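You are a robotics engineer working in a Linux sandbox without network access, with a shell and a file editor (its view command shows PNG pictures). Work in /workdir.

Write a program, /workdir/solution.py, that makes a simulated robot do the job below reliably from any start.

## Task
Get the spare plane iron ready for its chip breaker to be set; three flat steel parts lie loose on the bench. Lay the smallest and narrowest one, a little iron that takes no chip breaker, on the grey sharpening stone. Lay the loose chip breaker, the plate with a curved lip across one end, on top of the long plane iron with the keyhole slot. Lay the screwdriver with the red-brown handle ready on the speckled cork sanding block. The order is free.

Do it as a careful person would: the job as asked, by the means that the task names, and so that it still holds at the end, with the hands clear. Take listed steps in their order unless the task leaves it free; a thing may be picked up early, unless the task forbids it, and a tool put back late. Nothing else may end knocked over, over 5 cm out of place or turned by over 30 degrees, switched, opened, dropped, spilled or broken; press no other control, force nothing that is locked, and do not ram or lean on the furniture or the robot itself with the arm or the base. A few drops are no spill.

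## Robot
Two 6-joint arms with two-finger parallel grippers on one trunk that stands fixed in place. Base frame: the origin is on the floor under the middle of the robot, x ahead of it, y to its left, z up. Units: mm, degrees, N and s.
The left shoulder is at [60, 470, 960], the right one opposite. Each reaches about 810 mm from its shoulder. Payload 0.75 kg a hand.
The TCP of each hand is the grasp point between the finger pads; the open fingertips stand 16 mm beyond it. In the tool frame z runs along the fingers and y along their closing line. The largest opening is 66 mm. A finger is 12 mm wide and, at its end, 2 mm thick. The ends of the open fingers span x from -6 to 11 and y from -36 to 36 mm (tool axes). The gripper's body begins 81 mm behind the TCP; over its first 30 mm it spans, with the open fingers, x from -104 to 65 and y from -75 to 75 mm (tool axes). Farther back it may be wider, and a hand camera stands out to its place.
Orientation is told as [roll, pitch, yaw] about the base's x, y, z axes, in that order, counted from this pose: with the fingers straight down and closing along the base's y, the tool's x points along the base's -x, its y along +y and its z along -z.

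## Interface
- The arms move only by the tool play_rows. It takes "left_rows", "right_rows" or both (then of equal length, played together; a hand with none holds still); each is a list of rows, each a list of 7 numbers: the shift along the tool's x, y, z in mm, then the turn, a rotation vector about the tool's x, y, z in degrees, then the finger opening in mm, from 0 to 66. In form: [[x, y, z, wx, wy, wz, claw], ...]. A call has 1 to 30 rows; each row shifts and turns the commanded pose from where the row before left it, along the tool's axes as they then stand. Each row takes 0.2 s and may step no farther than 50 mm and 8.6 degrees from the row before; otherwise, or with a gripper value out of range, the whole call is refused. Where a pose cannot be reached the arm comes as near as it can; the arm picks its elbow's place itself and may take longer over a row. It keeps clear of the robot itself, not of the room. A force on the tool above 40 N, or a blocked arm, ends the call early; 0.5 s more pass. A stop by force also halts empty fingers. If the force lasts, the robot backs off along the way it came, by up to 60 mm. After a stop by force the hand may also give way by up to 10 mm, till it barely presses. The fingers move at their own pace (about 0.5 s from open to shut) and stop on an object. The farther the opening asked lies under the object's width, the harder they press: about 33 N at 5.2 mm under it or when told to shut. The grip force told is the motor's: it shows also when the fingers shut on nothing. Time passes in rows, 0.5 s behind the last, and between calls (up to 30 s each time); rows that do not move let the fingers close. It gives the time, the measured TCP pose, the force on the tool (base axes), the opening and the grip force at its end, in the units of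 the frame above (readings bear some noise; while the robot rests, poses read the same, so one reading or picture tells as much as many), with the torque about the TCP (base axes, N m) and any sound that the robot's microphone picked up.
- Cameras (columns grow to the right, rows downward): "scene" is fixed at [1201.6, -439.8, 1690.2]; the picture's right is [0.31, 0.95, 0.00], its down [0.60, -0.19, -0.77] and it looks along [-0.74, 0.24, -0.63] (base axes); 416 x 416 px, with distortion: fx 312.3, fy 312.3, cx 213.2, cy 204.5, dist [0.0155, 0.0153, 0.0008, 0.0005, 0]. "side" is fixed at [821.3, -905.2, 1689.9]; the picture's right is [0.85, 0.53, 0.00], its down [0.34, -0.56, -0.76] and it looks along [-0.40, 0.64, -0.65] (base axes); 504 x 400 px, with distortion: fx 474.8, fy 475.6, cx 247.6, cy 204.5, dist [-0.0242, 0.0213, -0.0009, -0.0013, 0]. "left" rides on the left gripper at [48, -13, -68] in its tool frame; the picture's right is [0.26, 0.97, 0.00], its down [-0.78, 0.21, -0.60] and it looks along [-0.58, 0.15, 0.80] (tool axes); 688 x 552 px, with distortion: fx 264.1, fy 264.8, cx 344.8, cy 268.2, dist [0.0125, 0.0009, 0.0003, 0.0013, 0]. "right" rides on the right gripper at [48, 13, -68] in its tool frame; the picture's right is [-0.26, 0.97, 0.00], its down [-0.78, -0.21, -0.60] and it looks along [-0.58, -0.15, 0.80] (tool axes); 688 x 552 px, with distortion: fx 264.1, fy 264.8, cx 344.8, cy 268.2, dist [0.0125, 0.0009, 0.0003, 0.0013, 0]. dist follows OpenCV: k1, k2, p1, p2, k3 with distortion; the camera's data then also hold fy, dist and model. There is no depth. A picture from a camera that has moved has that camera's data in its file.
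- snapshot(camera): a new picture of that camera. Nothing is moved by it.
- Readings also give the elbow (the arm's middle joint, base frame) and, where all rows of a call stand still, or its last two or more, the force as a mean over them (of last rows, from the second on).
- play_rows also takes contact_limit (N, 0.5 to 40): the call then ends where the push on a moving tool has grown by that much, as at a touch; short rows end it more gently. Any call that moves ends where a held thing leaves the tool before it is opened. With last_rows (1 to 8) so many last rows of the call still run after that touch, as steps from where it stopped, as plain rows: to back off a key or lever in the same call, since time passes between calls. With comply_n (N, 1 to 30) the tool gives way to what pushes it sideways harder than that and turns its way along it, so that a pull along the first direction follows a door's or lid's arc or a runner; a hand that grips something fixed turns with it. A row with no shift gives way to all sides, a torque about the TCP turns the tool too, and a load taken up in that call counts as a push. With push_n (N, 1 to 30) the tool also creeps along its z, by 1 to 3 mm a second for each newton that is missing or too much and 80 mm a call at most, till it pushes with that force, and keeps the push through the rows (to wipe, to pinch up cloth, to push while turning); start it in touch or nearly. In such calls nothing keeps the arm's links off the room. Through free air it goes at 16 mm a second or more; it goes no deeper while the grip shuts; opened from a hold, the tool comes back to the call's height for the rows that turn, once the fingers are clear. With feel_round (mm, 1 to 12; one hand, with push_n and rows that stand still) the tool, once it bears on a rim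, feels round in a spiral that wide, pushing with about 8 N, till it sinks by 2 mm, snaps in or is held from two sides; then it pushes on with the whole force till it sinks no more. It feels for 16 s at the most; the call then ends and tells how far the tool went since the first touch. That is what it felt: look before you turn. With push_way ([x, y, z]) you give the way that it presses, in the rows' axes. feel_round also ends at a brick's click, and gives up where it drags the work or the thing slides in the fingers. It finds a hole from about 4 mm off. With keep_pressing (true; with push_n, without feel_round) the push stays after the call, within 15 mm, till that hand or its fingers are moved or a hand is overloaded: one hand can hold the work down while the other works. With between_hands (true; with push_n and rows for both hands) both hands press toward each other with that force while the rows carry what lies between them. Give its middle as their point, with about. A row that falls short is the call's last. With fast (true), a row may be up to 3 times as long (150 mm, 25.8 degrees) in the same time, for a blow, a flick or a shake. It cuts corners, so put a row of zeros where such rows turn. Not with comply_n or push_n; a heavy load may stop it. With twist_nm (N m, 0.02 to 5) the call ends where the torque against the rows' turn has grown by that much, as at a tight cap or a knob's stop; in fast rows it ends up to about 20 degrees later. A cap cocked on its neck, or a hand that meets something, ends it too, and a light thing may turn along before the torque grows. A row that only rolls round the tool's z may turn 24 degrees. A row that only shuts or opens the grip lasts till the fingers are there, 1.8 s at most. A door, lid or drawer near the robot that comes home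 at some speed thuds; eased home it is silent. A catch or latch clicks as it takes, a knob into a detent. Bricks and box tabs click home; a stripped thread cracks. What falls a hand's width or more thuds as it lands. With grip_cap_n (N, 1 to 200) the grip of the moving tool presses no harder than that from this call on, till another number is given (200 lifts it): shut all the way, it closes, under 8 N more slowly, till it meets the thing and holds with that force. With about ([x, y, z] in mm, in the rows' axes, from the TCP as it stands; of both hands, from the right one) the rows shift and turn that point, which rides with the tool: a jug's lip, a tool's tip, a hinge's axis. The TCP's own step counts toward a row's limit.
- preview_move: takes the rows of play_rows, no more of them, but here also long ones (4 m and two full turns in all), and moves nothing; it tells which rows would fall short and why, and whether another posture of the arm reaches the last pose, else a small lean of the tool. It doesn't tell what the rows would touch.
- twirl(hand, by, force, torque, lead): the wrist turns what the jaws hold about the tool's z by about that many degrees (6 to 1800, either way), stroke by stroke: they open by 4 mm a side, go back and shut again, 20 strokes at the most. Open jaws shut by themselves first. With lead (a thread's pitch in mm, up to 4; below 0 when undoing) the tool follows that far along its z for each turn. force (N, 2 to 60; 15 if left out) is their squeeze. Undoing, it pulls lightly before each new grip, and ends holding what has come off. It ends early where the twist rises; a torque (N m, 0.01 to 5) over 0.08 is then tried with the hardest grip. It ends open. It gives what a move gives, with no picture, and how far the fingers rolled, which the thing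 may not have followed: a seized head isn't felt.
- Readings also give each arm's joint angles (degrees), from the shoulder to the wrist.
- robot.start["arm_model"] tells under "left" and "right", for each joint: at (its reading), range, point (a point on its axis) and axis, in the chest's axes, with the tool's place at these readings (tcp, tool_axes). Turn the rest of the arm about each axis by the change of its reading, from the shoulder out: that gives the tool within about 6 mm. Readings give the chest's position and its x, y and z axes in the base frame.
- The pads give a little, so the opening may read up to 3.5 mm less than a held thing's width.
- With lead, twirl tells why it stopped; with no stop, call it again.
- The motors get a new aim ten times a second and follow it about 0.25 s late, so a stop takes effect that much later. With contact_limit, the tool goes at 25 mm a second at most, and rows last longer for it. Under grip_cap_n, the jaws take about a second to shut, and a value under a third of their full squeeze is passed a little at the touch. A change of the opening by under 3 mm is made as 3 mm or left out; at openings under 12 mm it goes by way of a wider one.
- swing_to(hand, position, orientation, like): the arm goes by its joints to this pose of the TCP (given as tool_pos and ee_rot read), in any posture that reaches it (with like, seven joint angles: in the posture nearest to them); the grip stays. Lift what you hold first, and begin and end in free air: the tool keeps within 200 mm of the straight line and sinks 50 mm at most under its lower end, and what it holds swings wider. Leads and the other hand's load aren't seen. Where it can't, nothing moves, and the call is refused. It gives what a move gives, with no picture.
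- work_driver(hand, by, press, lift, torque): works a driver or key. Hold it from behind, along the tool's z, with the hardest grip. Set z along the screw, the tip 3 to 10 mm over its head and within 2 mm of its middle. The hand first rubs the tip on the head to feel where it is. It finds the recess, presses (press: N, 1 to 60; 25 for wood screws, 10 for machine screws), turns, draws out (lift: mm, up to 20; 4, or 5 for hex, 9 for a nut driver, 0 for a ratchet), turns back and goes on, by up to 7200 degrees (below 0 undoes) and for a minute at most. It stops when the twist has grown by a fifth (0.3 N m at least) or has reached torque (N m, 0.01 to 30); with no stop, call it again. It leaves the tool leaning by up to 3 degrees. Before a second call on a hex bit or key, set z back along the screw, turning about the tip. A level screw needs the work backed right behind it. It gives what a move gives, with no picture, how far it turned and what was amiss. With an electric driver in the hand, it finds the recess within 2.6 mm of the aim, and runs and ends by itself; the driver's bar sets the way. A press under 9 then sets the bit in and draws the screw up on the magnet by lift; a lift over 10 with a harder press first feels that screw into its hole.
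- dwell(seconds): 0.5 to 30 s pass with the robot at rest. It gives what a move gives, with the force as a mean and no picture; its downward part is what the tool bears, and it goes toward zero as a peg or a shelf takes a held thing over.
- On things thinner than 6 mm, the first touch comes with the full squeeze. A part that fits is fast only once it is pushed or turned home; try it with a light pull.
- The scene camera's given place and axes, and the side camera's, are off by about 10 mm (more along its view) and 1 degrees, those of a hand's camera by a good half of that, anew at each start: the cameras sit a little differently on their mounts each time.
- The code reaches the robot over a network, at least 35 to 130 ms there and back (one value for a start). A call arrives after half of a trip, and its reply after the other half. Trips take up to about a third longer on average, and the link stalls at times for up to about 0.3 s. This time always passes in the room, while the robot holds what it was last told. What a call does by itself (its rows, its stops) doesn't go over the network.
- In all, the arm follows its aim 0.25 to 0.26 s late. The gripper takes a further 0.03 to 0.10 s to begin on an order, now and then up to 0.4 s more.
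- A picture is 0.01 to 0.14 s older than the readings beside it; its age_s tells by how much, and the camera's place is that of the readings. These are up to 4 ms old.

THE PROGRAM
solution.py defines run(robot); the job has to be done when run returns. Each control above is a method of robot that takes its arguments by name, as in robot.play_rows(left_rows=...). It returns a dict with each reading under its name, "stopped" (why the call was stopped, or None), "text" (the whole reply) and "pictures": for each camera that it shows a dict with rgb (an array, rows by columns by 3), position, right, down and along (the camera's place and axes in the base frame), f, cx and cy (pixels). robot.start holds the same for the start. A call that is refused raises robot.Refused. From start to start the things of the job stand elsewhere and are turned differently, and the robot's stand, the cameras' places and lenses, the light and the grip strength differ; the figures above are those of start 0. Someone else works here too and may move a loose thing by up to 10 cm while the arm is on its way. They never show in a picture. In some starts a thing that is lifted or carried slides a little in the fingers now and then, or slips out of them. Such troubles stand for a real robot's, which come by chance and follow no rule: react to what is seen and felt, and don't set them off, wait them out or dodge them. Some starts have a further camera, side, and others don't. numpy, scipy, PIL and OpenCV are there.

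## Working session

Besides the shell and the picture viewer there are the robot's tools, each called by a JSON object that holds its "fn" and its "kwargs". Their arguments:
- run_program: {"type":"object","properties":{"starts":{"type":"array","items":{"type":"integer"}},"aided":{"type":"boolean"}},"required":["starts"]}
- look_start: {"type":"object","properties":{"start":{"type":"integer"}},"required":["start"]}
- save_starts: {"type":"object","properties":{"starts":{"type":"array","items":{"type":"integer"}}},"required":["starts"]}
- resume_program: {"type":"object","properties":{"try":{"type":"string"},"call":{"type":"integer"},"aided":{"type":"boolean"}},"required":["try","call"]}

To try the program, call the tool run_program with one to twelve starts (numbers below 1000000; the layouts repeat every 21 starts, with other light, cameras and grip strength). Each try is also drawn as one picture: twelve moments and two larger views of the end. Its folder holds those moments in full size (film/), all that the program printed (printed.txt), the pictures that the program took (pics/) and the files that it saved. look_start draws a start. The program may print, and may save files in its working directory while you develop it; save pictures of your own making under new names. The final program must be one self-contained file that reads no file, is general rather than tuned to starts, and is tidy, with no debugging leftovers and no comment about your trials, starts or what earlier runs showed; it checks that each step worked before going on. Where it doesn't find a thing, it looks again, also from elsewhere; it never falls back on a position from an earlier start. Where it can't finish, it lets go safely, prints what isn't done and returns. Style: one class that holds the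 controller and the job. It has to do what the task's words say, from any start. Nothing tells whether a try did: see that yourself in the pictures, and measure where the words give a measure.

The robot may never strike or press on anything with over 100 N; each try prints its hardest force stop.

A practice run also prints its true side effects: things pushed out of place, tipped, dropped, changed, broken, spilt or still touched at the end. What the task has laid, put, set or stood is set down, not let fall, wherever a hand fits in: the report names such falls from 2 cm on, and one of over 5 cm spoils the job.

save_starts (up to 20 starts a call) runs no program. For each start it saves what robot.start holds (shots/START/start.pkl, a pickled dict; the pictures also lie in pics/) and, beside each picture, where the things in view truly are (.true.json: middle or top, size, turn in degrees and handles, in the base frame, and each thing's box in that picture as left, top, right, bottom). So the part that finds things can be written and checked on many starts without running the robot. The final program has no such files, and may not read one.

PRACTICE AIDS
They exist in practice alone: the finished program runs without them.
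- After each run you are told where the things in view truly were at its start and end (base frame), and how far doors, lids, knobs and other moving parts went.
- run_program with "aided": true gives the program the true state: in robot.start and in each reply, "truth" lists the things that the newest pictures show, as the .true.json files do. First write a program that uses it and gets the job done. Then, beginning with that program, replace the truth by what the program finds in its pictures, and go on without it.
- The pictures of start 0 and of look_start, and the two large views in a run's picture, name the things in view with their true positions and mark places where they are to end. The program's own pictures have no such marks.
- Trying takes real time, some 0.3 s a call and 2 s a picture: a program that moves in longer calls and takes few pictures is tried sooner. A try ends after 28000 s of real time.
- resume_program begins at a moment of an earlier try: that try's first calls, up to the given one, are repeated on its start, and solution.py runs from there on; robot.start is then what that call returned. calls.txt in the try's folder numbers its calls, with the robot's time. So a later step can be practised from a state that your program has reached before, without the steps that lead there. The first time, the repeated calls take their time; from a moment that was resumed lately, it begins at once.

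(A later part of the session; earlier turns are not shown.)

{"fn": "run_program", "kwargs": {"starts": [2043,2044,2045,2046,2047,2048,2049,2050,2051,2052,2053], "aided": false}}

```text
start 2043: the program ran to its end; ended at 171 s after 113 calls; force stops 0; side effects: none; picture: runs/040_start2043/film.png
truly, at the start (base frame, mm): block plane iron middle [481.0, -13.0, 881.0], turned -105.0 degrees; diamond sharpening stone middle [522.0, -223.0, 893.0], turned 84.0 degrees; spare chip breaker middle [440.0, 123.0, 888.0], turned 0.0 degrees; spare iron middle [504.0, -82.0, 881.0], turned -63.0 degrees; chip breaker screwdriver middle [392.0, 306.0, 890.0], turned 108.0 degrees; sanding block middle [553.0, 158.0, 895.0], turned -61.0 degrees
truly, at the end (base frame, mm): block plane iron middle [520.0, -221.0, 907.0], turned -96.0 degrees; diamond sharpening stone middle [522.0, -223.0, 893.0], turned 84.0 degrees; spare chip breaker middle [496.0, -84.0, 891.0], turned -63.0 degrees; spare iron middle [504.0, -82.0, 881.0], turned -63.0 degrees; chip breaker screwdriver middle [559.0, 143.0, 920.0], turned 39.0 degrees; sanding block middle [553.0, 158.0, 895.0], turned -61.0 degrees; smoothing plane lateral lever middle [515.0, -465.0, 985.0], turned to 0.0 degrees (shut -24.0, open 24.0); smoothing plane cam lever middle [512.0, -488.0, 988.0], turned to -0.0 degrees (shut 0.0, open 95.0); smoothing plane iron middle [508.0, -509.0, 950.0], turned -8.0 degrees; smoothing plane lever cap middle [505.0, -535.0, 939.0], turned -8.0 degrees; smoothing plane middle [507.0, -516.0, 942.0], turned -8.0 degrees; smoothing plane depth wheel middle [510.0, -496.0, 914.0], turned to 60.0 degrees (shut -120.0, open 240.0); smoothing plane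 chip breaker middle [505.0, -533.0, 932.0], turned -8.0 degrees; jack plane cam lever middle [613.0, -465.0, 988.0], turned to -0.0 degrees (shut 0.0, open 95.0); beeswax block middle [560.0, 400.0, 891.0], turned 70.0 degrees; jack plane iron middle [609.0, -485.0, 950.0], turned -9.0 degrees
truly, parts that move: smoothing plane cam lever turns from 0 (shut) to 95 (open) degrees: -0 at the start, -0 to -0 on the way, -0 at the end; smoothing plane depth wheel turns from -120 (shut) to 240 (open) degrees: 60 at the start, 60 to 60 on the way, 60 at the end; jack plane cam lever turns from 0 (shut) to 95 (open) degrees: -0 at the start, -0 to -0 on the way, -0 at the end; jack plane lateral lever turns from -24 (shut) to 24 (open) degrees: 0 at the start, 0 to 0 on the way, 0 at the end; spare chip breaker screw turns from 0 (shut) to 180 (open) degrees: 179.9 at the start, 179.6 to 180 on the way, 179.6 at the end; jack plane depth wheel turns from -120 (shut) to 240 (open) degrees: 60 at the start, 60 to 60 on the way, 60 at the end; smoothing plane lateral lever turns from -24 (shut) to 24 (open) degrees: 0 at the start, 0 to 0 on the way, 0 at the end; short jack plane cam lever turns from 0 (shut) to 95 (open) degrees: -0 at the start, -0 to -0 on the way, -0 at the end
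done

start 2044: the program ran to its end; ended at 434 s after 319 calls; force stops 3, the hardest at 40 N; side effects: none; picture: runs/040_start2044/film.png
truly, at the start (base frame, mm): block plane iron middle [545.0, -34.0, 881.0], turned -48.0 degrees; diamond sharpening stone middle [540.0, -270.0, 893.0], turned 90.0 degrees; spare chip breaker middle [440.0, 73.0, 888.0], turned 0.0 degrees; spare iron middle [504.0, -132.0, 881.0], turned -63.0 degrees; chip breaker screwdriver middle [457.0, 343.0, 890.0], turned 150.0 degrees; sanding block middle [558.0, 107.0, 895.0], turned -55.0 degrees; spare chip breaker screw middle [440.0, 92.0, 883.0], turned to 179.9 degrees (shut 0.0, open 180.0); beeswax block middle [560.0, 350.0, 891.0], turned 70.0 degrees
truly, at the end (base frame, mm): block plane iron middle [539.0, -264.0, 907.0], turned -90.0 degrees; diamond sharpening stone middle [540.0, -270.0, 893.0], turned 90.0 degrees; spare chip breaker middle [496.0, -132.0, 890.0], turned -61.0 degrees; spare iron middle [504.0, -128.0, 881.0], turned -61.0 degrees; chip breaker screwdriver middle [554.0, 105.0, 920.0], turned 50.0 degrees; sanding block middle [564.0, 112.0, 895.0], turned -55.0 degrees; smoothing plane lateral lever middle [515.0, -515.0, 985.0], turned to 0.0 degrees (shut -24.0, open 24.0); smoothing plane cam lever middle [512.0, -538.0, 988.0], turned to -0.0 degrees (shut 0.0, open 95.0); smoothing plane iron middle [508.0, -559.0, 950.0], turned -8.0 degrees; smoothing plane depth wheel middle [510.0, -546.0, 914.0], turned to 60.0 degrees (shut -120.0, open 240.0); smoothing plane middle [507.0, -566.0, 942.0], turned -8.0 degrees; smoothing plane lever cap middle [505.0, -585.0, 939.0], turned -8.0 degrees; smoothing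 plane chip breaker middle [505.0, -583.0, 932.0], turned -8.0 degrees; jack plane cam lever middle [613.0, -515.0, 988.0], turned to -0.0 degrees (shut 0.0, open 95.0); beeswax block middle [560.0, 350.0, 891.0], turned 70.0 degrees; jack plane iron middle [609.0, -535.0, 950.0], turned -9.0 degrees
truly, parts that move: spare chip breaker screw turns from 0 (shut) to 180 (open) degrees: 179.9 at the start, 179.8 to 180 on the way, 180 at the end; smoothing plane lateral lever turns from -24 (shut) to 24 (open) degrees: 0 at the start, 0 to 0 on the way, 0 at the end; smoothing plane cam lever turns from 0 (shut) to 95 (open) degrees: -0 at the start, -0 to -0 on the way, -0 at the end; smoothing plane depth wheel turns from -120 (shut) to 240 (open) degrees: 60 at the start, 60 to 60 on the way, 60 at the end; jack plane lateral lever turns from -24 (shut) to 24 (open) degrees: 0 at the start, 0 to 0 on the way, 0 at the end; jack plane cam lever turns from 0 (shut) to 95 (open) degrees: -0 at the start, -0 to -0 on the way, -0 at the end; short jack plane cam lever turns from 0 (shut) to 95 (open) degrees: -0 at the start, -0 to -0 on the way, -0 at the end; short jack plane depth wheel turns from -120 (shut) to 240 (open) degrees: 60 at the start, 60 to 60 on the way, 60 at the end
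transfer failed: stopped in row 9 (right hand): the held thing left the tool
transfer failed: stopped in row 12 (right hand): the held thing left the tool
transfer failed: the cork block isn't where it was
transfer failed: stopped in row 2 (left hand): the force on the tool passed its limit at 40 N (the readings are from after the stop)
done

start 2045: the program ran to its end; ended at 193 s after 134 calls; force stops 0; side effects: none; picture: runs/040_start2045/film.png
truly, at the start (base frame, mm): block plane iron middle [401.0, -7.0, 881.0], turned 112.0 degrees; diamond sharpening stone middle [507.0, -146.0, 893.0], turned 89.0 degrees; spare chip breaker middle [390.0, 173.0, 888.0], turned 0.0 degrees; spare iron middle [454.0, -32.0, 883.0], turned -63.0 degrees; chip breaker screwdriver middle [352.0, 358.0, 890.0], turned 0.0 degrees; sanding block middle [542.0, 239.0, 895.0], turned 46.0 degrees; beeswax block middle [510.0, 450.0, 891.0], turned 70.0 degrees; spare chip breaker screw middle [390.0, 192.0, 883.0], turned to 179.9 degrees (shut 0.0, open 180.0); short jack plane lateral lever middle [757.0, 327.0, 983.0], turned to 0.0 degrees (shut -24.0, open 24.0); short jack plane cam lever middle [756.0, 304.0, 985.0], turned to -0.0 degrees (shut 0.0, open 95.0); short jack plane iron middle [755.0, 285.0, 946.0], turned -2.0 degrees; short jack plane middle [755.0, 281.0, 943.0], turned -2.0 degrees; short jack plane lever cap middle [754.0, 259.0, 935.0], turned -2.0 degrees; short jack plane depth wheel middle [756.0, 299.0, 911.0], turned to 60.0 degrees (shut -120.0, open 240.0); short jack plane chip breaker middle [754.0, 261.0, 927.0], turned -2.0 degrees; smoothing plane lateral lever middle [465.0, -415.0, 985.0], turned to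 0.0 degrees (shut -24.0, open 24.0)
truly, at the end (base frame, mm): block plane iron middle [501.0, -139.0, 907.0], turned 89.0 degrees; diamond sharpening stone middle [507.0, -146.0, 893.0], turned 89.0 degrees; spare chip breaker middle [446.0, -36.0, 890.0], turned -63.0 degrees; spare iron middle [454.0, -32.0, 881.0], turned -63.0 degrees; chip breaker screwdriver middle [530.0, 234.0, 920.0], turned -45.0 degrees; sanding block middle [542.0, 239.0, 895.0], turned 46.0 degrees; smoothing plane cam lever middle [462.0, -438.0, 988.0], turned to -0.0 degrees (shut 0.0, open 95.0); smoothing plane lateral lever middle [465.0, -415.0, 985.0], turned to 0.0 degrees (shut -24.0, open 24.0); smoothing plane iron middle [458.0, -459.0, 950.0], turned -8.0 degrees; smoothing plane lever cap middle [455.0, -485.0, 939.0], turned -8.0 degrees; smoothing plane chip breaker middle [455.0, -483.0, 932.0], turned -8.0 degrees; smoothing plane middle [457.0, -466.0, 942.0], turned -8.0 degrees; smoothing plane depth wheel middle [460.0, -446.0, 914.0], turned to 60.0 degrees (shut -120.0, open 240.0); jack plane cam lever middle [563.0, -415.0, 988.0], turned to -0.0 degrees (shut 0.0, open 95.0); jack plane lateral lever middle [566.0, -392.0, 986.0], turned to 0.0 degrees (shut -24.0, open 24.0); jack plane iron middle [559.0, -435.0, 950.0], turned -9.0 degrees
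truly, parts that move: spare chip breaker screw turns from 0 (shut) to 180 (open) degrees: 179.9 at the start, 179.6 to 180 on the way, 180 at the end; short jack plane lateral lever turns from -24 (shut) to 24 (open) degrees: 0 at the start, 0 to 0 on the way, 0 at the end; short jack plane cam lever turns from 0 (shut) to 95 (open) degrees: -0 at the start, -0 to -0 on the way, -0 at the end; short jack plane depth wheel turns from -120 (shut) to 240 (open) degrees: 60 at the start, 60 to 60 on the way, 60 at the end; smoothing plane lateral lever turns from -24 (shut) to 24 (open) degrees: 0 at the start, 0 to 0 on the way, 0 at the end; smoothing plane cam lever turns from 0 (shut) to 95 (open) degrees: -0 at the start, -0 to -0 on the way, -0 at the end; jack plane lateral lever turns from -24 (shut) to 24 (open) degrees: 0 at the start, 0 to 0 on the way, 0 at the end; smoothing plane depth wheel turns from -120 (shut) to 240 (open) degrees: 60 at the start, 60 to 60 on the way, 60 at the end
transfer failed: it isn't where it was
done

start 2046: the program ran to its end; ended at 183 s after 120 calls; force stops 0; side effects: none; picture: runs/040_start2046/film.png
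truly, at the start (base frame, mm): block plane iron middle [511.0, 39.0, 881.0], turned -117.0 degrees; diamond sharpening stone middle [609.0, -159.0, 893.0], turned -87.0 degrees; spare chip breaker middle [490.0, 173.0, 888.0], turned 0.0 degrees; spare iron middle [554.0, -32.0, 881.0], turned -63.0 degrees; chip breaker screwdriver middle [487.0, 450.0, 890.0], turned 165.0 degrees; sanding block middle [650.0, 238.0, 895.0], turned 17.0 degrees
truly, at the end (base frame, mm): block plane iron middle [602.0, -151.0, 907.0], turned 93.0 degrees; diamond sharpening stone middle [609.0, -159.0, 893.0], turned -87.0 degrees; spare chip breaker middle [548.0, -34.0, 890.0], turned -64.0 degrees; spare iron middle [554.0, -32.0, 881.0], turned -63.0 degrees; chip breaker screwdriver middle [661.0, 245.0, 920.0], turned 97.0 degrees; sanding block middle [650.0, 238.0, 895.0], turned 17.0 degrees; smoothing plane cam lever middle [562.0, -438.0, 988.0], turned to -0.0 degrees (shut 0.0, open 95.0); smoothing plane iron middle [558.0, -459.0, 950.0], turned -8.0 degrees; smoothing plane lever cap middle [555.0, -485.0, 939.0], turned -8.0 degrees; smoothing plane chip breaker middle [555.0, -483.0, 932.0], turned -8.0 degrees; smoothing plane middle [557.0, -466.0, 942.0], turned -8.0 degrees; smoothing plane depth wheel middle [560.0, -446.0, 914.0], turned to 60.0 degrees (shut -120.0, open 240.0); jack plane cam lever middle [663.0, -415.0, 988.0], turned to -0.0 degrees (shut 0.0, open 95.0); beeswax block middle [610.0, 450.0, 891.0], turned 70.0 degrees; jack plane iron middle [659.0, -435.0, 950.0], turned -9.0 degrees; jack plane lever cap middle [655.0, -461.0, 939.0], turned -9.0 degrees
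truly, parts that move: smoothing plane cam lever turns from 0 (shut) to 95 (open) degrees: -0 at the start, -0 to -0 on the way, -0 at the end; smoothing plane lateral lever turns from -24 (shut) to 24 (open) degrees: 0 at the start, 0 to 0 on the way, 0 at the end; smoothing plane depth wheel turns from -120 (shut) to 240 (open) degrees: 60 at the start, 60 to 60 on the way, 60 at the end; jack plane depth wheel turns from -120 (shut) to 240 (open) degrees: 60 at the start, 60 to 60 on the way, 60 at the end; spare chip breaker screw turns from 0 (shut) to 180 (open) degrees: 179.9 at the start, 179.7 to 180 on the way, 179.7 at the end; jack plane cam lever turns from 0 (shut) to 95 (open) degrees: -0 at the start, -0 to -0 on the way, -0 at the end; jack plane lateral lever turns from -24 (shut) to 24 (open) degrees: 0 at the start, 0 to 0 on the way, 0 at the end; short jack plane cam lever turns from 0 (shut) to 95 (open) degrees: -0 at the start, -0 to -0 on the way, -0 at the end
done

start 2047: the program ran to its end; ended at 143 s after 101 calls; force stops 0; side effects: none; picture: runs/040_start2047/film.png
truly, at the start (base frame, mm): block plane iron middle [499.0, -67.0, 881.0], turned -89.0 degrees; diamond sharpening stone middle [509.0, -256.0, 893.0], turned 85.0 degrees; spare chip breaker middle [440.0, 73.0, 888.0], turned 0.0 degrees; spare iron middle [504.0, -132.0, 881.0], turned -63.0 degrees; chip breaker screwdriver middle [361.0, 248.0, 890.0], turned 12.0 degrees; sanding block middle [554.0, 27.0, 895.0], turned -21.0 degrees; spare chip breaker screw middle [440.0, 92.0, 883.0], turned to 179.9 degrees (shut 0.0, open 180.0); smoothing plane lateral lever middle [515.0, -515.0, 985.0], turned to 0.0 degrees (shut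 -24.0, open 24.0); beeswax block middle [560.0, 350.0, 891.0], turned 70.0 degrees; smoothing plane cam lever middle [512.0, -538.0, 988.0], turned to -0.0 degrees (shut 0.0, open 95.0)
truly, at the end (base frame, mm): block plane iron middle [508.0, -252.0, 907.0], turned -96.0 degrees; diamond sharpening stone middle [509.0, -256.0, 893.0], turned 85.0 degrees; spare chip breaker middle [498.0, -136.0, 890.0], turned -64.0 degrees; spare iron middle [504.0, -132.0, 881.0], turned -63.0 degrees; chip breaker screwdriver middle [569.0, 28.0, 920.0], turned 58.0 degrees; sanding block middle [554.0, 27.0, 895.0], turned -21.0 degrees; smoothing plane lateral lever middle [515.0, -515.0, 985.0], turned to 0.0 degrees (shut -24.0, open 24.0); smoothing plane cam lever middle [512.0, -538.0, 988.0], turned to -0.0 degrees (shut 0.0, open 95.0); smoothing plane iron middle [508.0, -559.0, 950.0], turned -8.0 degrees; smoothing plane depth wheel middle [510.0, -546.0, 914.0], turned to 60.0 degrees (shut -120.0, open 240.0); smoothing plane middle [507.0, -566.0, 942.0], turned -8.0 degrees; smoothing plane lever cap middle [505.0, -585.0, 939.0], turned -8.0 degrees; smoothing plane chip breaker middle [505.0, -583.0, 932.0], turned -8.0 degrees; jack plane cam lever middle [613.0, -515.0, 988.0], turned to -0.0 degrees (shut 0.0, open 95.0); beeswax block middle [560.0, 350.0, 891.0], turned 70.0 degrees; jack plane iron middle [609.0, -535.0, 950.0], turned -9.0 degrees
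truly, parts that move: spare chip breaker screw turns from 0 (shut) to 180 (open) degrees: 179.9 at the start, 179.2 to 179.9 on the way, 179.2 at the end; smoothing plane lateral lever turns from -24 (shut) to 24 (open) degrees: 0 at the start, 0 to 0 on the way, 0 at the end; smoothing plane cam lever turns from 0 (shut) to 95 (open) degrees: -0 at the start, -0 to -0 on the way, -0 at the end; jack plane cam lever turns from 0 (shut) to 95 (open) degrees: -0 at the start, -0 to -0 on the way, -0 at the end; jack plane depth wheel turns from -120 (shut) to 240 (open) degrees: 60 at the start, 60 to 60 on the way, 60 at the end; jack plane lateral lever turns from -24 (shut) to 24 (open) degrees: 0 at the start, 0 to 0 on the way, 0 at the end; smoothing plane depth wheel turns from -120 (shut) to 240 (open) degrees: 60 at the start, 60 to 60 on the way, 60 at the end; short jack plane cam lever turns from 0 (shut) to 95 (open) degrees: -0 at the start, -0 to -0 on the way, -0 at the end
transfer failed: stopped in row 12 (left hand): the held thing left the tool
done

start 2048: the program ran to its end; ended at 222 s after 152 calls; force stops 0; side effects: none; picture: runs/040_start2048/film.png
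truly, at the start (base frame, mm): block plane iron middle [498.0, 40.0, 881.0], turned -135.0 degrees; diamond sharpening stone middle [590.0, -170.0, 893.0], turned 90.0 degrees; spare chip breaker middle [490.0, 173.0, 888.0], turned 0.0 degrees; spare iron middle [554.0, -32.0, 881.0], turned -63.0 degrees; chip breaker screwdriver middle [508.0, 289.0, 890.0], turned 85.0 degrees; sanding block middle [650.0, 177.0, 895.0], turned -121.0 degrees
truly, at the end (base frame, mm): block plane iron middle [588.0, -167.0, 907.0], turned 90.0 degrees; diamond sharpening stone middle [590.0, -170.0, 893.0], turned 90.0 degrees; spare chip breaker middle [546.0, -34.0, 891.0], turned -63.0 degrees; spare iron middle [554.0, -32.0, 881.0], turned -63.0 degrees; chip breaker screwdriver middle [673.0, 170.0, 920.0], turned 100.0 degrees; sanding block middle [650.0, 177.0, 895.0], turned -121.0 degrees; smoothing plane cam lever middle [562.0, -438.0, 988.0], turned to -0.0 degrees (shut 0.0, open 95.0); smoothing plane iron middle [558.0, -459.0, 950.0], turned -8.0 degrees; smoothing plane lever cap middle [555.0, -485.0, 939.0], turned -8.0 degrees; smoothing plane chip breaker middle [555.0, -483.0, 932.0], turned -8.0 degrees; smoothing plane middle [557.0, -466.0, 942.0], turned -8.0 degrees; smoothing plane depth wheel middle [560.0, -446.0, 914.0], turned to 60.0 degrees (shut -120.0, open 240.0); jack plane cam lever middle [663.0, -415.0, 988.0], turned to -0.0 degrees (shut 0.0, open 95.0); jack plane iron middle [659.0, -435.0, 950.0], turned -9.0 degrees; beeswax block middle [610.0, 450.0, 891.0], turned 70.0 degrees; jack plane lever cap middle [655.0, -461.0, 939.0], turned -9.0 degrees
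truly, parts that move: smoothing plane depth wheel turns from -120 (shut) to 240 (open) degrees: 60 at the start, 60 to 60 on the way, 60 at the end; jack plane cam lever turns from 0 (shut) to 95 (open) degrees: -0 at the start, -0 to -0 on the way, -0 at the end; jack plane lateral lever turns from -24 (shut) to 24 (open) degrees: 0 at the start, 0 to 0 on the way, 0 at the end; spare chip breaker screw turns from 0 (shut) to 180 (open) degrees: 179.9 at the start, 179.8 to 180 on the way, 180 at the end; smoothing plane cam lever turns from 0 (shut) to 95 (open) degrees: -0 at the start, -0 to -0 on the way, -0 at the end; smoothing plane lateral lever turns from -24 (shut) to 24 (open) degrees: 0 at the start, 0 to 0 on the way, 0 at the end; jack plane depth wheel turns from -120 (shut) to 240 (open) degrees: 60 at the start, 60 to 60 on the way, 60 at the end; short jack plane depth wheel turns from -120 (shut) to 240 (open) degrees: 60 at the start, 60 to 60 on the way, 60 at the end
transfer failed: it has moved
done

start 2049: the program ran to its end; ended at 136 s after 91 calls; force stops 0; side effects: none; picture: runs/040_start2049/film.png
truly, at the start (base frame, mm): block plane iron middle [604.0, -53.0, 881.0], turned -63.0 degrees; diamond sharpening stone middle [629.0, -251.0, 893.0], turned 89.0 degrees; spare chip breaker middle [490.0, 73.0, 888.0], turned 0.0 degrees; spare iron middle [554.0, -132.0, 881.0], turned -63.0 degrees; chip breaker screwdriver middle [465.0, 333.0, 890.0], turned 124.0 degrees; sanding block middle [679.0, 155.0, 895.0], turned 7.0 degrees
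truly, at the end (base frame, mm): block plane iron middle [629.0, -251.0, 907.0], turned -92.0 degrees; diamond sharpening stone middle [629.0, -251.0, 893.0], turned 89.0 degrees; spare chip breaker middle [546.0, -135.0, 890.0], turned -64.0 degrees; spare iron middle [554.0, -132.0, 881.0], turned -63.0 degrees; chip breaker screwdriver middle [692.0, 150.0, 920.0], turned 76.0 degrees; sanding block middle [679.0, 155.0, 895.0], turned 7.0 degrees; smoothing plane lateral lever middle [565.0, -515.0, 985.0], turned to 0.0 degrees (shut -24.0, open 24.0); smoothing plane cam lever middle [562.0, -538.0, 988.0], turned to -0.0 degrees (shut 0.0, open 95.0); smoothing plane iron middle [558.0, -559.0, 950.0], turned -8.0 degrees; smoothing plane depth wheel middle [560.0, -546.0, 914.0], turned to 60.0 degrees (shut -120.0, open 240.0); smoothing plane middle [557.0, -566.0, 942.0], turned -8.0 degrees; smoothing plane lever cap middle [555.0, -585.0, 939.0], turned -8.0 degrees; smoothing plane chip breaker middle [555.0, -583.0, 932.0], turned -8.0 degrees; beeswax block middle [610.0, 350.0, 891.0], turned 70.0 degrees; jack plane cam lever middle [663.0, -515.0, 988.0], turned to -0.0 degrees (shut 0.0, open 95.0); jack plane iron middle [659.0, -535.0, 950.0], turned -9.0 degrees
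truly, parts that move: smoothing plane depth wheel turns from -120 (shut) to 240 (open) degrees: 60 at the start, 60 to 60 on the way, 60 at the end; jack plane depth wheel turns from -120 (shut) to 240 (open) degrees: 60 at the start, 60 to 60 on the way, 60 at the end; spare chip breaker screw turns from 0 (shut) to 180 (open) degrees: 179.9 at the start, 179.9 to 180 on the way, 180 at the end; smoothing plane lateral lever turns from -24 (shut) to 24 (open) degrees: 0 at the start, 0 to 0 on the way, 0 at the end; smoothing plane cam lever turns from 0 (shut) to 95 (open) degrees: -0 at the start, -0 to -0 on the way, -0 at the end; jack plane lateral lever turns from -24 (shut) to 24 (open) degrees: 0 at the start, 0 to 0 on the way, 0 at the end; short jack plane depth wheel turns from -120 (shut) to 240 (open) degrees: 60 at the start, 60 to 60 on the way, 60 at the end; short jack plane cam lever turns from 0 (shut) to 95 (open) degrees: -0 at the start, -0 to -0 on the way, -0 at the end
done

start 2050: the program ran to its end; ended at 114 s after 78 calls; force stops 0; side effects: none; picture: runs/040_start2050/film.png
truly, at the start (base frame, mm): block plane iron middle [440.0, -59.0, 881.0], turned 66.0 degrees; diamond sharpening stone middle [540.0, -270.0, 893.0], turned 90.0 degrees; spare chip breaker middle [440.0, 73.0, 888.0], turned 0.0 degrees; spare iron middle [504.0, -132.0, 881.0], turned -63.0 degrees; chip breaker screwdriver middle [560.0, 218.0, 890.0], turned 50.0 degrees; sanding block middle [535.0, 63.0, 895.0], turned 108.0 degrees; spare chip breaker screw middle [440.0, 92.0, 883.0], turned to 179.9 degrees (shut 0.0, open 180.0); smoothing plane lateral lever middle [515.0, -515.0, 985.0], turned to 0.0 degrees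 (shut -24.0, open 24.0); beeswax block middle [560.0, 350.0, 891.0], turned 70.0 degrees; smoothing plane cam lever middle [512.0, -538.0, 988.0], turned to -0.0 degrees (shut 0.0, open 95.0)
truly, at the end (base frame, mm): block plane iron middle [539.0, -264.0, 907.0], turned 90.0 degrees; diamond sharpening stone middle [540.0, -270.0, 893.0], turned 90.0 degrees; spare chip breaker middle [500.0, -135.0, 891.0], turned -64.0 degrees; spare iron middle [504.0, -131.0, 881.0], turned -63.0 degrees; chip breaker screwdriver middle [534.0, 50.0, 920.0], turned 27.0 degrees; sanding block middle [535.0, 63.0, 895.0], turned 108.0 degrees; smoothing plane lateral lever middle [515.0, -515.0, 985.0], turned to 0.0 degrees (shut -24.0, open 24.0); smoothing plane cam lever middle [512.0, -538.0, 988.0], turned to -0.0 degrees (shut 0.0, open 95.0); smoothing plane iron middle [508.0, -559.0, 950.0], turned -8.0 degrees; smoothing plane depth wheel middle [510.0, -546.0, 914.0], turned to 60.0 degrees (shut -120.0, open 240.0); smoothing plane middle [507.0, -566.0, 942.0], turned -8.0 degrees; smoothing plane lever cap middle [505.0, -585.0, 939.0], turned -8.0 degrees; jack plane lateral lever middle [616.0, -492.0, 986.0], turned to 0.0 degrees (shut -24.0, open 24.0); smoothing plane chip breaker middle [505.0, -583.0, 932.0], turned -8.0 degrees; jack plane cam lever middle [613.0, -515.0, 988.0], turned to -0.0 degrees (shut 0.0, open 95.0); beeswax block middle [560.0, 350.0, 891.0], turned 70.0 degrees
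truly, parts that move: spare chip breaker screw turns from 0 (shut) to 180 (open) degrees: 179.9 at the start, 179.9 to 180 on the way, 180 at the end; smoothing plane lateral lever turns from -24 (shut) to 24 (open) degrees: 0 at the start, 0 to 0 on the way, 0 at the end; smoothing plane cam lever turns from 0 (shut) to 95 (open) degrees: -0 at the start, -0 to -0 on the way, -0 at the end; smoothing plane depth wheel turns from -120 (shut) to 240 (open) degrees: 60 at the start, 60 to 60 on the way, 60 at the end; jack plane lateral lever turns from -24 (shut) to 24 (open) degrees: 0 at the start, 0 to 0 on the way, 0 at the end; jack plane cam lever turns from 0 (shut) to 95 (open) degrees: -0 at the start, -0 to -0 on the way, -0 at the end; short jack plane depth wheel turns from -120 (shut) to 240 (open) degrees: 60 at the start, 60 to 60 on the way, 60 at the end; short jack plane cam lever turns from 0 (shut) to 95 (open) degrees: -0 at the start, -0 to -0 on the way, -0 at the end
done

start 2051: the program ran to its end; ended at 144 s after 101 calls; force stops 0; side effects: none; picture: runs/040_start2051/film.png
truly, at the start (base frame, mm): block plane iron middle [487.0, -3.0, 881.0], turned -49.0 degrees; diamond sharpening stone middle [553.0, -232.0, 893.0], turned -91.0 degrees; spare chip breaker middle [440.0, 123.0, 888.0], turned 0.0 degrees; spare iron middle [504.0, -82.0, 881.0], turned -63.0 degrees; chip breaker screwdriver middle [418.0, 284.0, 890.0], turned -45.0 degrees; sanding block middle [609.0, 126.0, 895.0], turned 1.0 degrees; spare chip breaker screw middle [440.0, 142.0, 883.0], turned to 179.9 degrees (shut 0.0, open 180.0); beeswax block middle [560.0, 400.0, 891.0], turned 70.0 degrees
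truly, at the end (base frame, mm): block plane iron middle [552.0, -226.0, 907.0], turned -92.0 degrees; diamond sharpening stone middle [553.0, -232.0, 893.0], turned -91.0 degrees; spare chip breaker middle [498.0, -83.0, 891.0], turned -64.0 degrees; spare iron middle [504.0, -82.0, 881.0], turned -63.0 degrees; chip breaker screwdriver middle [622.0, 129.0, 920.0], turned 81.0 degrees; sanding block middle [609.0, 126.0, 895.0], turned 1.0 degrees; smoothing plane lateral lever middle [515.0, -465.0, 985.0], turned to 0.0 degrees (shut -24.0, open 24.0); smoothing plane cam lever middle [512.0, -488.0, 988.0], turned to -0.0 degrees (shut 0.0, open 95.0); smoothing plane iron middle [508.0, -509.0, 950.0], turned -8.0 degrees; smoothing plane lever cap middle [505.0, -535.0, 939.0], turned -8.0 degrees; smoothing plane middle [507.0, -516.0, 942.0], turned -8.0 degrees; smoothing plane depth wheel middle [510.0, -496.0, 914.0], turned to 60.0 degrees (shut -120.0, open 240.0); smoothing plane chip breaker middle [505.0, -533.0, 932.0], turned -8.0 degrees; jack plane cam lever middle [613.0, -465.0, 988.0], turned to -0.0 degrees (shut 0.0, open 95.0); beeswax block middle [560.0, 400.0, 891.0], turned 70.0 degrees; jack plane iron middle [609.0, -485.0, 950.0], turned -9.0 degrees
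truly, parts that move: spare chip breaker screw turns from 0 (shut) to 180 (open) degrees: 179.9 at the start, 179 to 180 on the way, 179 at the end; smoothing plane lateral lever turns from -24 (shut) to 24 (open) degrees: 0 at the start, 0 to 0 on the way, 0 at the end; smoothing plane cam lever turns from 0 (shut) to 95 (open) degrees: -0 at the start, -0 to -0 on the way, -0 at the end; smoothing plane depth wheel turns from -120 (shut) to 240 (open) degrees: 60 at the start, 60 to 60 on the way, 60 at the end; short jack plane depth wheel turns from -120 (shut) to 240 (open) degrees: 60 at the start, 60 to 60 on the way, 60 at the end; short jack plane cam lever turns from 0 (shut) to 95 (open) degrees: -0 at the start, -0 to -0 on the way, -0 at the end; short jack plane lateral lever turns from -24 (shut) to 24 (open) degrees: 0 at the start, 0 to 0 on the way, 0 at the end; jack plane depth wheel turns from -120 (shut) to 240 (open) degrees: 60 at the start, 60 to 60 on the way, 60 at the end
done

start 2052: the program ran to its end; ended at 193 s after 129 calls; force stops 0; side effects: none; picture: runs/040_start2052/film.png
truly, at the start (base frame, mm): block plane iron middle [453.0, -7.0, 881.0], turned -118.0 degrees; diamond sharpening stone middle [500.0, -233.0, 893.0], turned 88.0 degrees; spare chip breaker middle [440.0, 123.0, 888.0], turned 0.0 degrees; spare iron middle [504.0, -82.0, 881.0], turned -63.0 degrees; chip breaker screwdriver middle [456.0, 312.0, 890.0], turned -82.0 degrees; sanding block middle [589.0, 49.0, 895.0], turned -10.0 degrees; spare chip breaker screw middle [440.0, 142.0, 883.0], turned to 179.9 degrees (shut 0.0, open 180.0); beeswax block middle [560.0, 400.0, 891.0], turned 70.0 degrees; smoothing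 plane lateral lever middle [515.0, -465.0, 985.0], turned to 0.0 degrees (shut -24.0, open 24.0); short jack plane cam lever middle [806.0, 254.0, 985.0], turned to -0.0 degrees (shut 0.0, open 95.0)
truly, at the end (base frame, mm): block plane iron middle [501.0, -232.0, 907.0], turned -93.0 degrees; diamond sharpening stone middle [500.0, -233.0, 893.0], turned 88.0 degrees; spare chip breaker middle [496.0, -84.0, 891.0], turned -63.0 degrees; spare iron middle [504.0, -82.0, 881.0], turned -63.0 degrees; chip breaker screwdriver middle [603.0, 50.0, 920.0], turned 70.0 degrees; sanding block middle [589.0, 49.0, 895.0], turned -10.0 degrees; smoothing plane lateral lever middle [515.0, -465.0, 985.0], turned to 0.0 degrees (shut -24.0, open 24.0); smoothing plane cam lever middle [512.0, -488.0, 988.0], turned to -0.0 degrees (shut 0.0, open 95.0); smoothing plane iron middle [508.0, -509.0, 950.0], turned -8.0 degrees; smoothing plane lever cap middle [505.0, -535.0, 939.0], turned -8.0 degrees; smoothing plane middle [507.0, -516.0, 942.0], turned -8.0 degrees; smoothing plane depth wheel middle [510.0, -496.0, 914.0], turned to 60.0 degrees (shut -120.0, open 240.0); smoothing plane chip breaker middle [505.0, -533.0, 932.0], turned -8.0 degrees; jack plane cam lever middle [613.0, -465.0, 988.0], turned to -0.0 degrees (shut 0.0, open 95.0); beeswax block middle [560.0, 400.0, 891.0], turned 70.0 degrees; jack plane iron middle [609.0, -485.0, 950.0], turned -9.0 degrees
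truly, parts that move: spare chip breaker screw turns from 0 (shut) to 180 (open) degrees: 179.9 at the start, 178.4 to 179.9 on the way, 178.5 at the end; smoothing plane lateral lever turns from -24 (shut) to 24 (open) degrees: 0 at the start, 0 to 0 on the way, 0 at the end; short jack plane cam lever turns from 0 (shut) to 95 (open) degrees: -0 at the start, -0 to -0 on the way, -0 at the end; smoothing plane cam lever turns from 0 (shut) to 95 (open) degrees: -0 at the start, -0 to -0 on the way, -0 at the end; smoothing plane depth wheel turns from -120 (shut) to 240 (open) degrees: 60 at the start, 60 to 60 on the way, 60 at the end; jack plane cam lever turns from 0 (shut) to 95 (open) degrees: -0 at the start, -0 to -0 on the way, -0 at the end; jack plane lateral lever turns from -24 (shut) to 24 (open) degrees: 0 at the start, 0 to 0 on the way, 0 at the end; short jack plane lateral lever turns from -24 (shut) to 24 (open) degrees: 0 at the start, 0 to 0 on the way, 0 at the end
done

start 2053: the program ran to its end; ended at 165 s after 118 calls; force stops 0; side effects: none; picture: runs/040_start2053/film.png
truly, at the start (base frame, mm): block plane iron middle [510.0, 30.0, 881.0], turned -59.0 degrees; diamond sharpening stone middle [559.0, -168.0, 893.0], turned 98.0 degrees; spare chip breaker middle [440.0, 173.0, 888.0], turned 0.0 degrees; spare iron middle [504.0, -32.0, 881.0], turned -63.0 degrees; chip breaker screwdriver middle [483.0, 310.0, 890.0], turned 92.0 degrees; sanding block middle [549.0, 165.0, 895.0], turned -14.0 degrees; spare chip breaker screw middle [440.0, 192.0, 883.0], turned to 179.9 degrees (shut 0.0, open 180.0); smoothing plane lateral lever middle [515.0, -415.0, 985.0], turned to 0.0 degrees (shut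 -24.0, open 24.0); beeswax block middle [560.0, 450.0, 891.0], turned 70.0 degrees
truly, at the end (base frame, mm): block plane iron middle [550.0, -161.0, 907.0], turned -83.0 degrees; diamond sharpening stone middle [559.0, -168.0, 893.0], turned 98.0 degrees; spare chip breaker middle [497.0, -36.0, 890.0], turned -63.0 degrees; spare iron middle [504.0, -32.0, 881.0], turned -63.0 degrees; chip breaker screwdriver middle [565.0, 162.0, 920.0], turned 76.0 degrees; sanding block middle [549.0, 165.0, 895.0], turned -14.0 degrees; smoothing plane cam lever middle [512.0, -438.0, 988.0], turned to -0.0 degrees (shut 0.0, open 95.0); smoothing plane lateral lever middle [515.0, -415.0, 985.0], turned to 0.0 degrees (shut -24.0, open 24.0); smoothing plane iron middle [508.0, -459.0, 950.0], turned -8.0 degrees; smoothing plane lever cap middle [505.0, -485.0, 939.0], turned -8.0 degrees; smoothing plane chip breaker middle [505.0, -483.0, 932.0], turned -8.0 degrees; smoothing plane middle [507.0, -466.0, 942.0], turned -8.0 degrees; smoothing plane depth wheel middle [510.0, -446.0, 914.0], turned to 60.0 degrees (shut -120.0, open 240.0); jack plane cam lever middle [613.0, -415.0, 988.0], turned to -0.0 degrees (shut 0.0, open 95.0); jack plane lateral lever middle [616.0, -392.0, 986.0], turned to 0.0 degrees (shut -24.0, open 24.0); beeswax block middle [560.0, 450.0, 891.0], turned 70.0 degrees
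truly, parts that move: spare chip breaker screw turns from 0 (shut) to 180 (open) degrees: 179.9 at the start, 179.9 to 180 on the way, 180 at the end; smoothing plane lateral lever turns from -24 (shut) to 24 (open) degrees: 0 at the start, 0 to 0 on the way, 0 at the end; smoothing plane cam lever turns from 0 (shut) to 95 (open) degrees: -0 at the start, -0 to -0 on the way, -0 at the end; smoothing plane depth wheel turns from -120 (shut) to 240 (open) degrees: 60 at the start, 60 to 60 on the way, 60 at the end; jack plane cam lever turns from 0 (shut) to 95 (open) degrees: -0 at the start, -0 to -0 on the way, -0 at the end; jack plane depth wheel turns from -120 (shut) to 240 (open) degrees: 60 at the start, 60 to 60 on the way, 60 at the end; short jack plane depth wheel turns from -120 (shut) to 240 (open) degrees: 60 at the start, 60 to 60 on the way, 60 at the end; short jack plane cam lever turns from 0 (shut) to 95 (open) degrees: -0 at the start, -0 to -0 on the way, -0 at the end
done
```

View /workdir/runs/040_start2044/film.png

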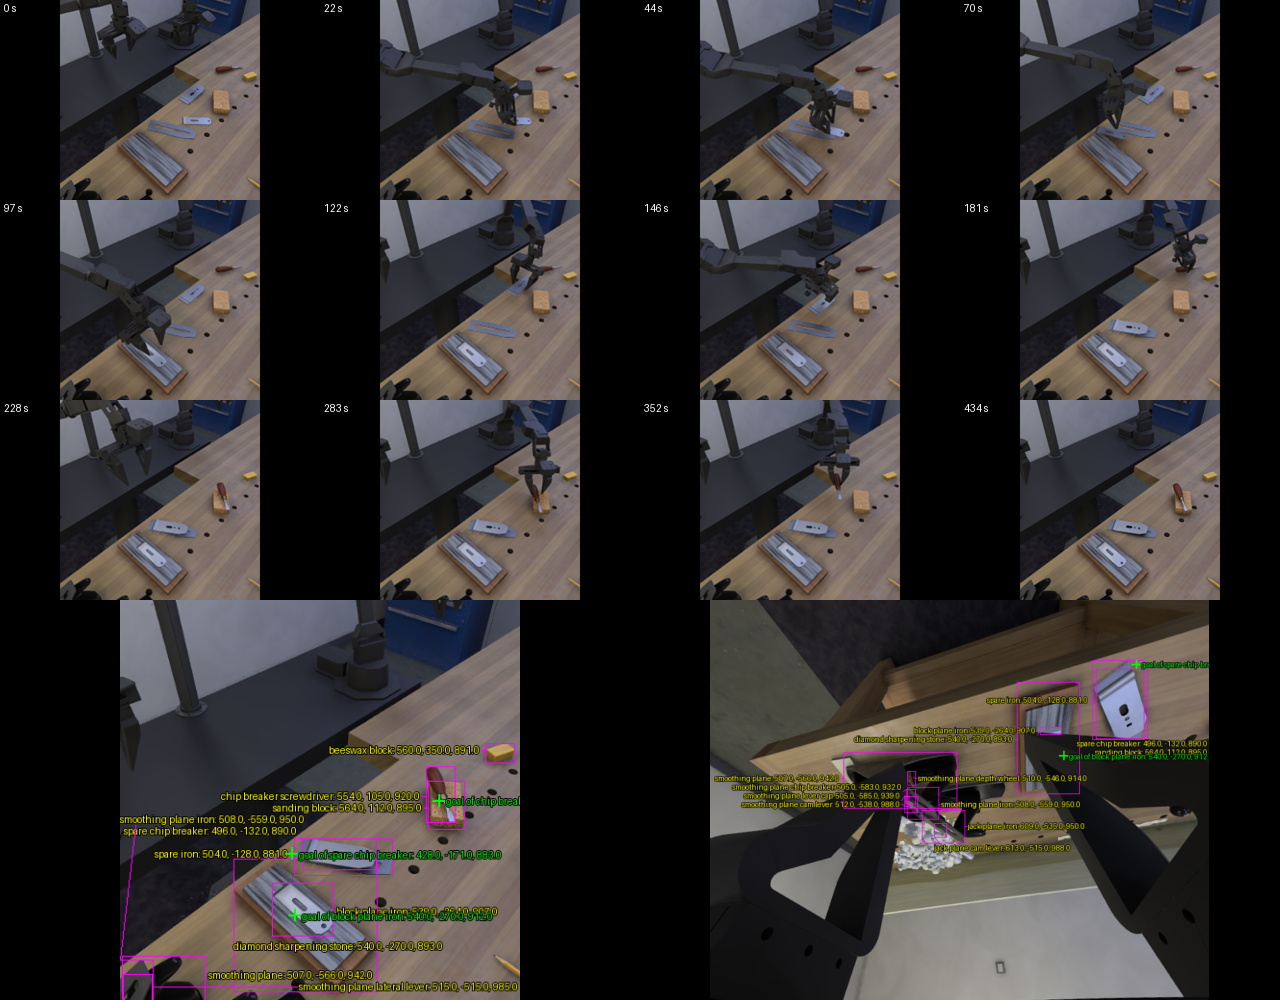

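```bash
cd /workdir/runs/040_start2044 && cat printed.txt && ls && grep -n -i -E "stop|limit" calls.txt | head -40; wc -l calls.txt; ls pics | wc -l
```

```text
transfer failed: stopped in row 9 (right hand): the held thing left the tool
transfer failed: stopped in row 12 (right hand): the held thing left the tool
transfer failed: the cork block isn't where it was
transfer failed: stopped in row 2 (left hand): the force on the tool passed its limit at 40 N (the readings are from after the stop)
done
calls.txt
film
film.png
pics
printed.txt
solution.py
319 calls.txt
198
```

```bash
cd /workdir/runs/040_start2044 && sed -n 150,319p calls.txt | cut -c1-190
```

```text
150 217.5 s snapshot
151 219.5 s play_rows
152 221.7 s play_rows
153 221.8 s snapshot
154 226.1 s play_rows
155 228.3 s play_rows
156 228.4 s snapshot
157 231.6 s play_rows
158 234.4 s play_rows
159 234.5 s snapshot
160 238.4 s play_rows
161 241.0 s play_rows
162 241.1 s snapshot
163 244.7 s play_rows
164 247.7 s play_rows
165 247.8 s snapshot
166 249.9 s play_rows
167 251.3 s play_rows
168 251.4 s snapshot
169 253.5 s play_rows
170 253.6 s snapshot
171 255.5 s play_rows
172 255.6 s snapshot
173 257.3 s play_rows
174 257.4 s snapshot
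175 259.3 s play_rows
176 259.4 s snapshot
177 261.5 s play_rows
178 261.7 s snapshot
179 263.7 s play_rows
180 263.8 s snapshot
181 266.6 s play_rows
182 268.0 s play_rows
183 269.0 s play_rows
184 270.9 s play_rows
185 272.3 s play_rows
186 272.4 s snapshot
187 274.4 s play_rows
188 274.5 s snapshot
189 276.9 s play_rows
190 278.4 s play_rows
191 279.4 s play_rows
192 280.4 s play_rows
193 281.4 s play_rows
194 281.5 s snapshot
195 283.3 s play_rows
196 284.3 s play_rows
197 285.3 s play_rows
198 286.4 s play_rows
199 287.4 s play_rows
200 287.5 s snapshot
201 289.2 s play_rows
202 290.3 s play_rows
203 291.3 s play_rows
204 292.4 s play_rows
205 293.6 s play_rows
206 293.7 s snapshot
207 295.4 s play_rows
208 296.4 s play_rows
209 297.6 s play_rows
210 298.6 s play_rows
211 299.6 s play_rows
212 299.8 s snapshot
213 302.1 s play_rows
214 302.2 s snapshot
215 303.9 s play_rows
216 304.0 s snapshot
217 306.1 s play_rows
218 306.2 s snapshot
219 308.8 s play_rows
220 310.2 s play_rows
221 312.1 s play_rows
222 313.9 s play_rows
223 315.3 s play_rows
224 315.4 s snapshot
225 317.5 s play_rows
226 317.7 s snapshot
227 321.0 s play_rows
228 321.1 s snapshot
229 323.2 s play_rows
230 324.4 s play_rows
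231 325.5 s play_rows
232 326.5 s play_rows
233 327.6 s play_rows
234 328.7 s play_rows
235 328.8 s snapshot
236 330.8 s play_rows
237 331.8 s play_rows
238 332.8 s play_rows
239 333.8 s play_rows
240 334.9 s play_rows
241 335.0 s snapshot
242 336.4 s play_rows
243 337.4 s play_rows
244 338.4 s play_rows
245 339.4 s play_rows
246 340.4 s play_rows
247 340.5 s snapshot
248 341.9 s play_rows
249 342.9 s play_rows
250 343.9 s play_rows
251 344.9 s play_rows
252 345.9 s play_rows
253 346.0 s snapshot
254 348.1 s play_rows
255 348.2 s snapshot
256 349.8 s play_rows
257 349.9 s snapshot
258 352.1 s play_rows
259 352.2 s snapshot
260 354.3 s play_rows
261 354.4 s snapshot
262 356.8 s play_rows
263 356.9 s snapshot
264 359.9 s play_rows
265 361.3 s play_rows
266 362.7 s play_rows
267 364.5 s play_rows
268 365.3 s play_rows
269 367.1 s play_rows
270 367.2 s snapshot
271 371.0 s play_rows
272 371.1 s snapshot
273 374.4 s play_rows
274 374.5 s snapshot
275 376.9 s play_rows
276 377.0 s snapshot
277 380.4 s play_rows
278 380.4 s snapshot
279 382.8 s play_rows
280 382.9 s snapshot
281 386.2 s play_rows
282 386.3 s snapshot
283 388.9 s play_rows
284 390.3 s play_rows
285 391.3 s play_rows
286 392.3 s play_rows
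287 393.4 s play_rows
288 394.4 s play_rows
289 394.5 s snapshot
290 395.9 s play_rows
291 396.9 s play_rows
292 398.0 s play_rows
293 399.0 s play_rows
294 400.2 s play_rows
295 400.3 s snapshot
296 402.0 s play_rows
297 402.1 s snapshot
298 404.1 s play_rows
299 405.1 s play_rows
300 406.3 s play_rows
301 407.5 s play_rows
302 408.5 s play_rows
303 408.7 s snapshot
304 410.3 s play_rows
305 411.2 s swing_to
306 412.7 s play_rows
307 413.6 s swing_to
308 415.1 s play_rows
309 416.0 s swing_to
310 417.0 s play_rows
311 419.1 s play_rows
312 419.2 s snapshot
313 423.0 s play_rows
314 423.9 s swing_to
315 426.6 s play_rows
316 426.7 s snapshot
317 428.6 s play_rows
318 428.7 s snapshot
319 433.6 s play_rows
```

```bash
cd /workdir && ls src dev && cat dev/build.sh && wc -l src/*
```

```text
dev:
ba.py
build.sh
dbg.py
e.py
ed.py
ev.sh
exp_collect.py
exp_flip.py
exp_head.py
fing.py
fing2.py
fing3.py
fit.py
geo.py
kin.py
lay.py
lg.sh
lib.py
mont.py
mounts.py
orth.py
pm.py
st.py
summ.py
sv.py
t1.py
t10.py
t11.py
t12.py
t13.py
t14.py
t15.py
t16.py
t17.py
t18.py
t19.py
t2.py
t20.py
t21.py
t22.py
t23.py
t24.py
t25.py
t26.py
t27.py
t28.py
t29.py
t3.py
t30.py
t31.py
t32.py
t33.py
t34.py
t35.py
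t36.py
t37.py
t38.py
t39.py
t4.py
t40.py
t41.py
t42.py
t43.py
t44.py
t45.py
t46.py
t47.py
t48.py
t49.py
t5.py
t50.py
t51.py
t52.py
t53.py
t54.py
t55.py
t56.py
t57.py
t58.py
t59.py
t6.py
t7.py
t8.py
t9.py
tplan.py

src:
a_head.py
b_things.py
c_plan.py
d_vision.py
e_find.py
m_job.py
#!/bin/bash
cd /workdir; cat src/[a-z]_*.py > solution.py
[ "$1" = final ] || sed "s/^DROPS=0/DROPS=${1:-0}/" dev/dbg.py >> solution.py
python -c "import ast;ast.parse(open('solution.py').read())" && python -c "import sys; sys.dont_write_bytecode=True; import solution"; wc -l solution.py
  199 src/a_head.py
  104 src/b_things.py
  210 src/c_plan.py
  212 src/d_vision.py
  201 src/e_find.py
  583 src/m_job.py
 1509 total
```

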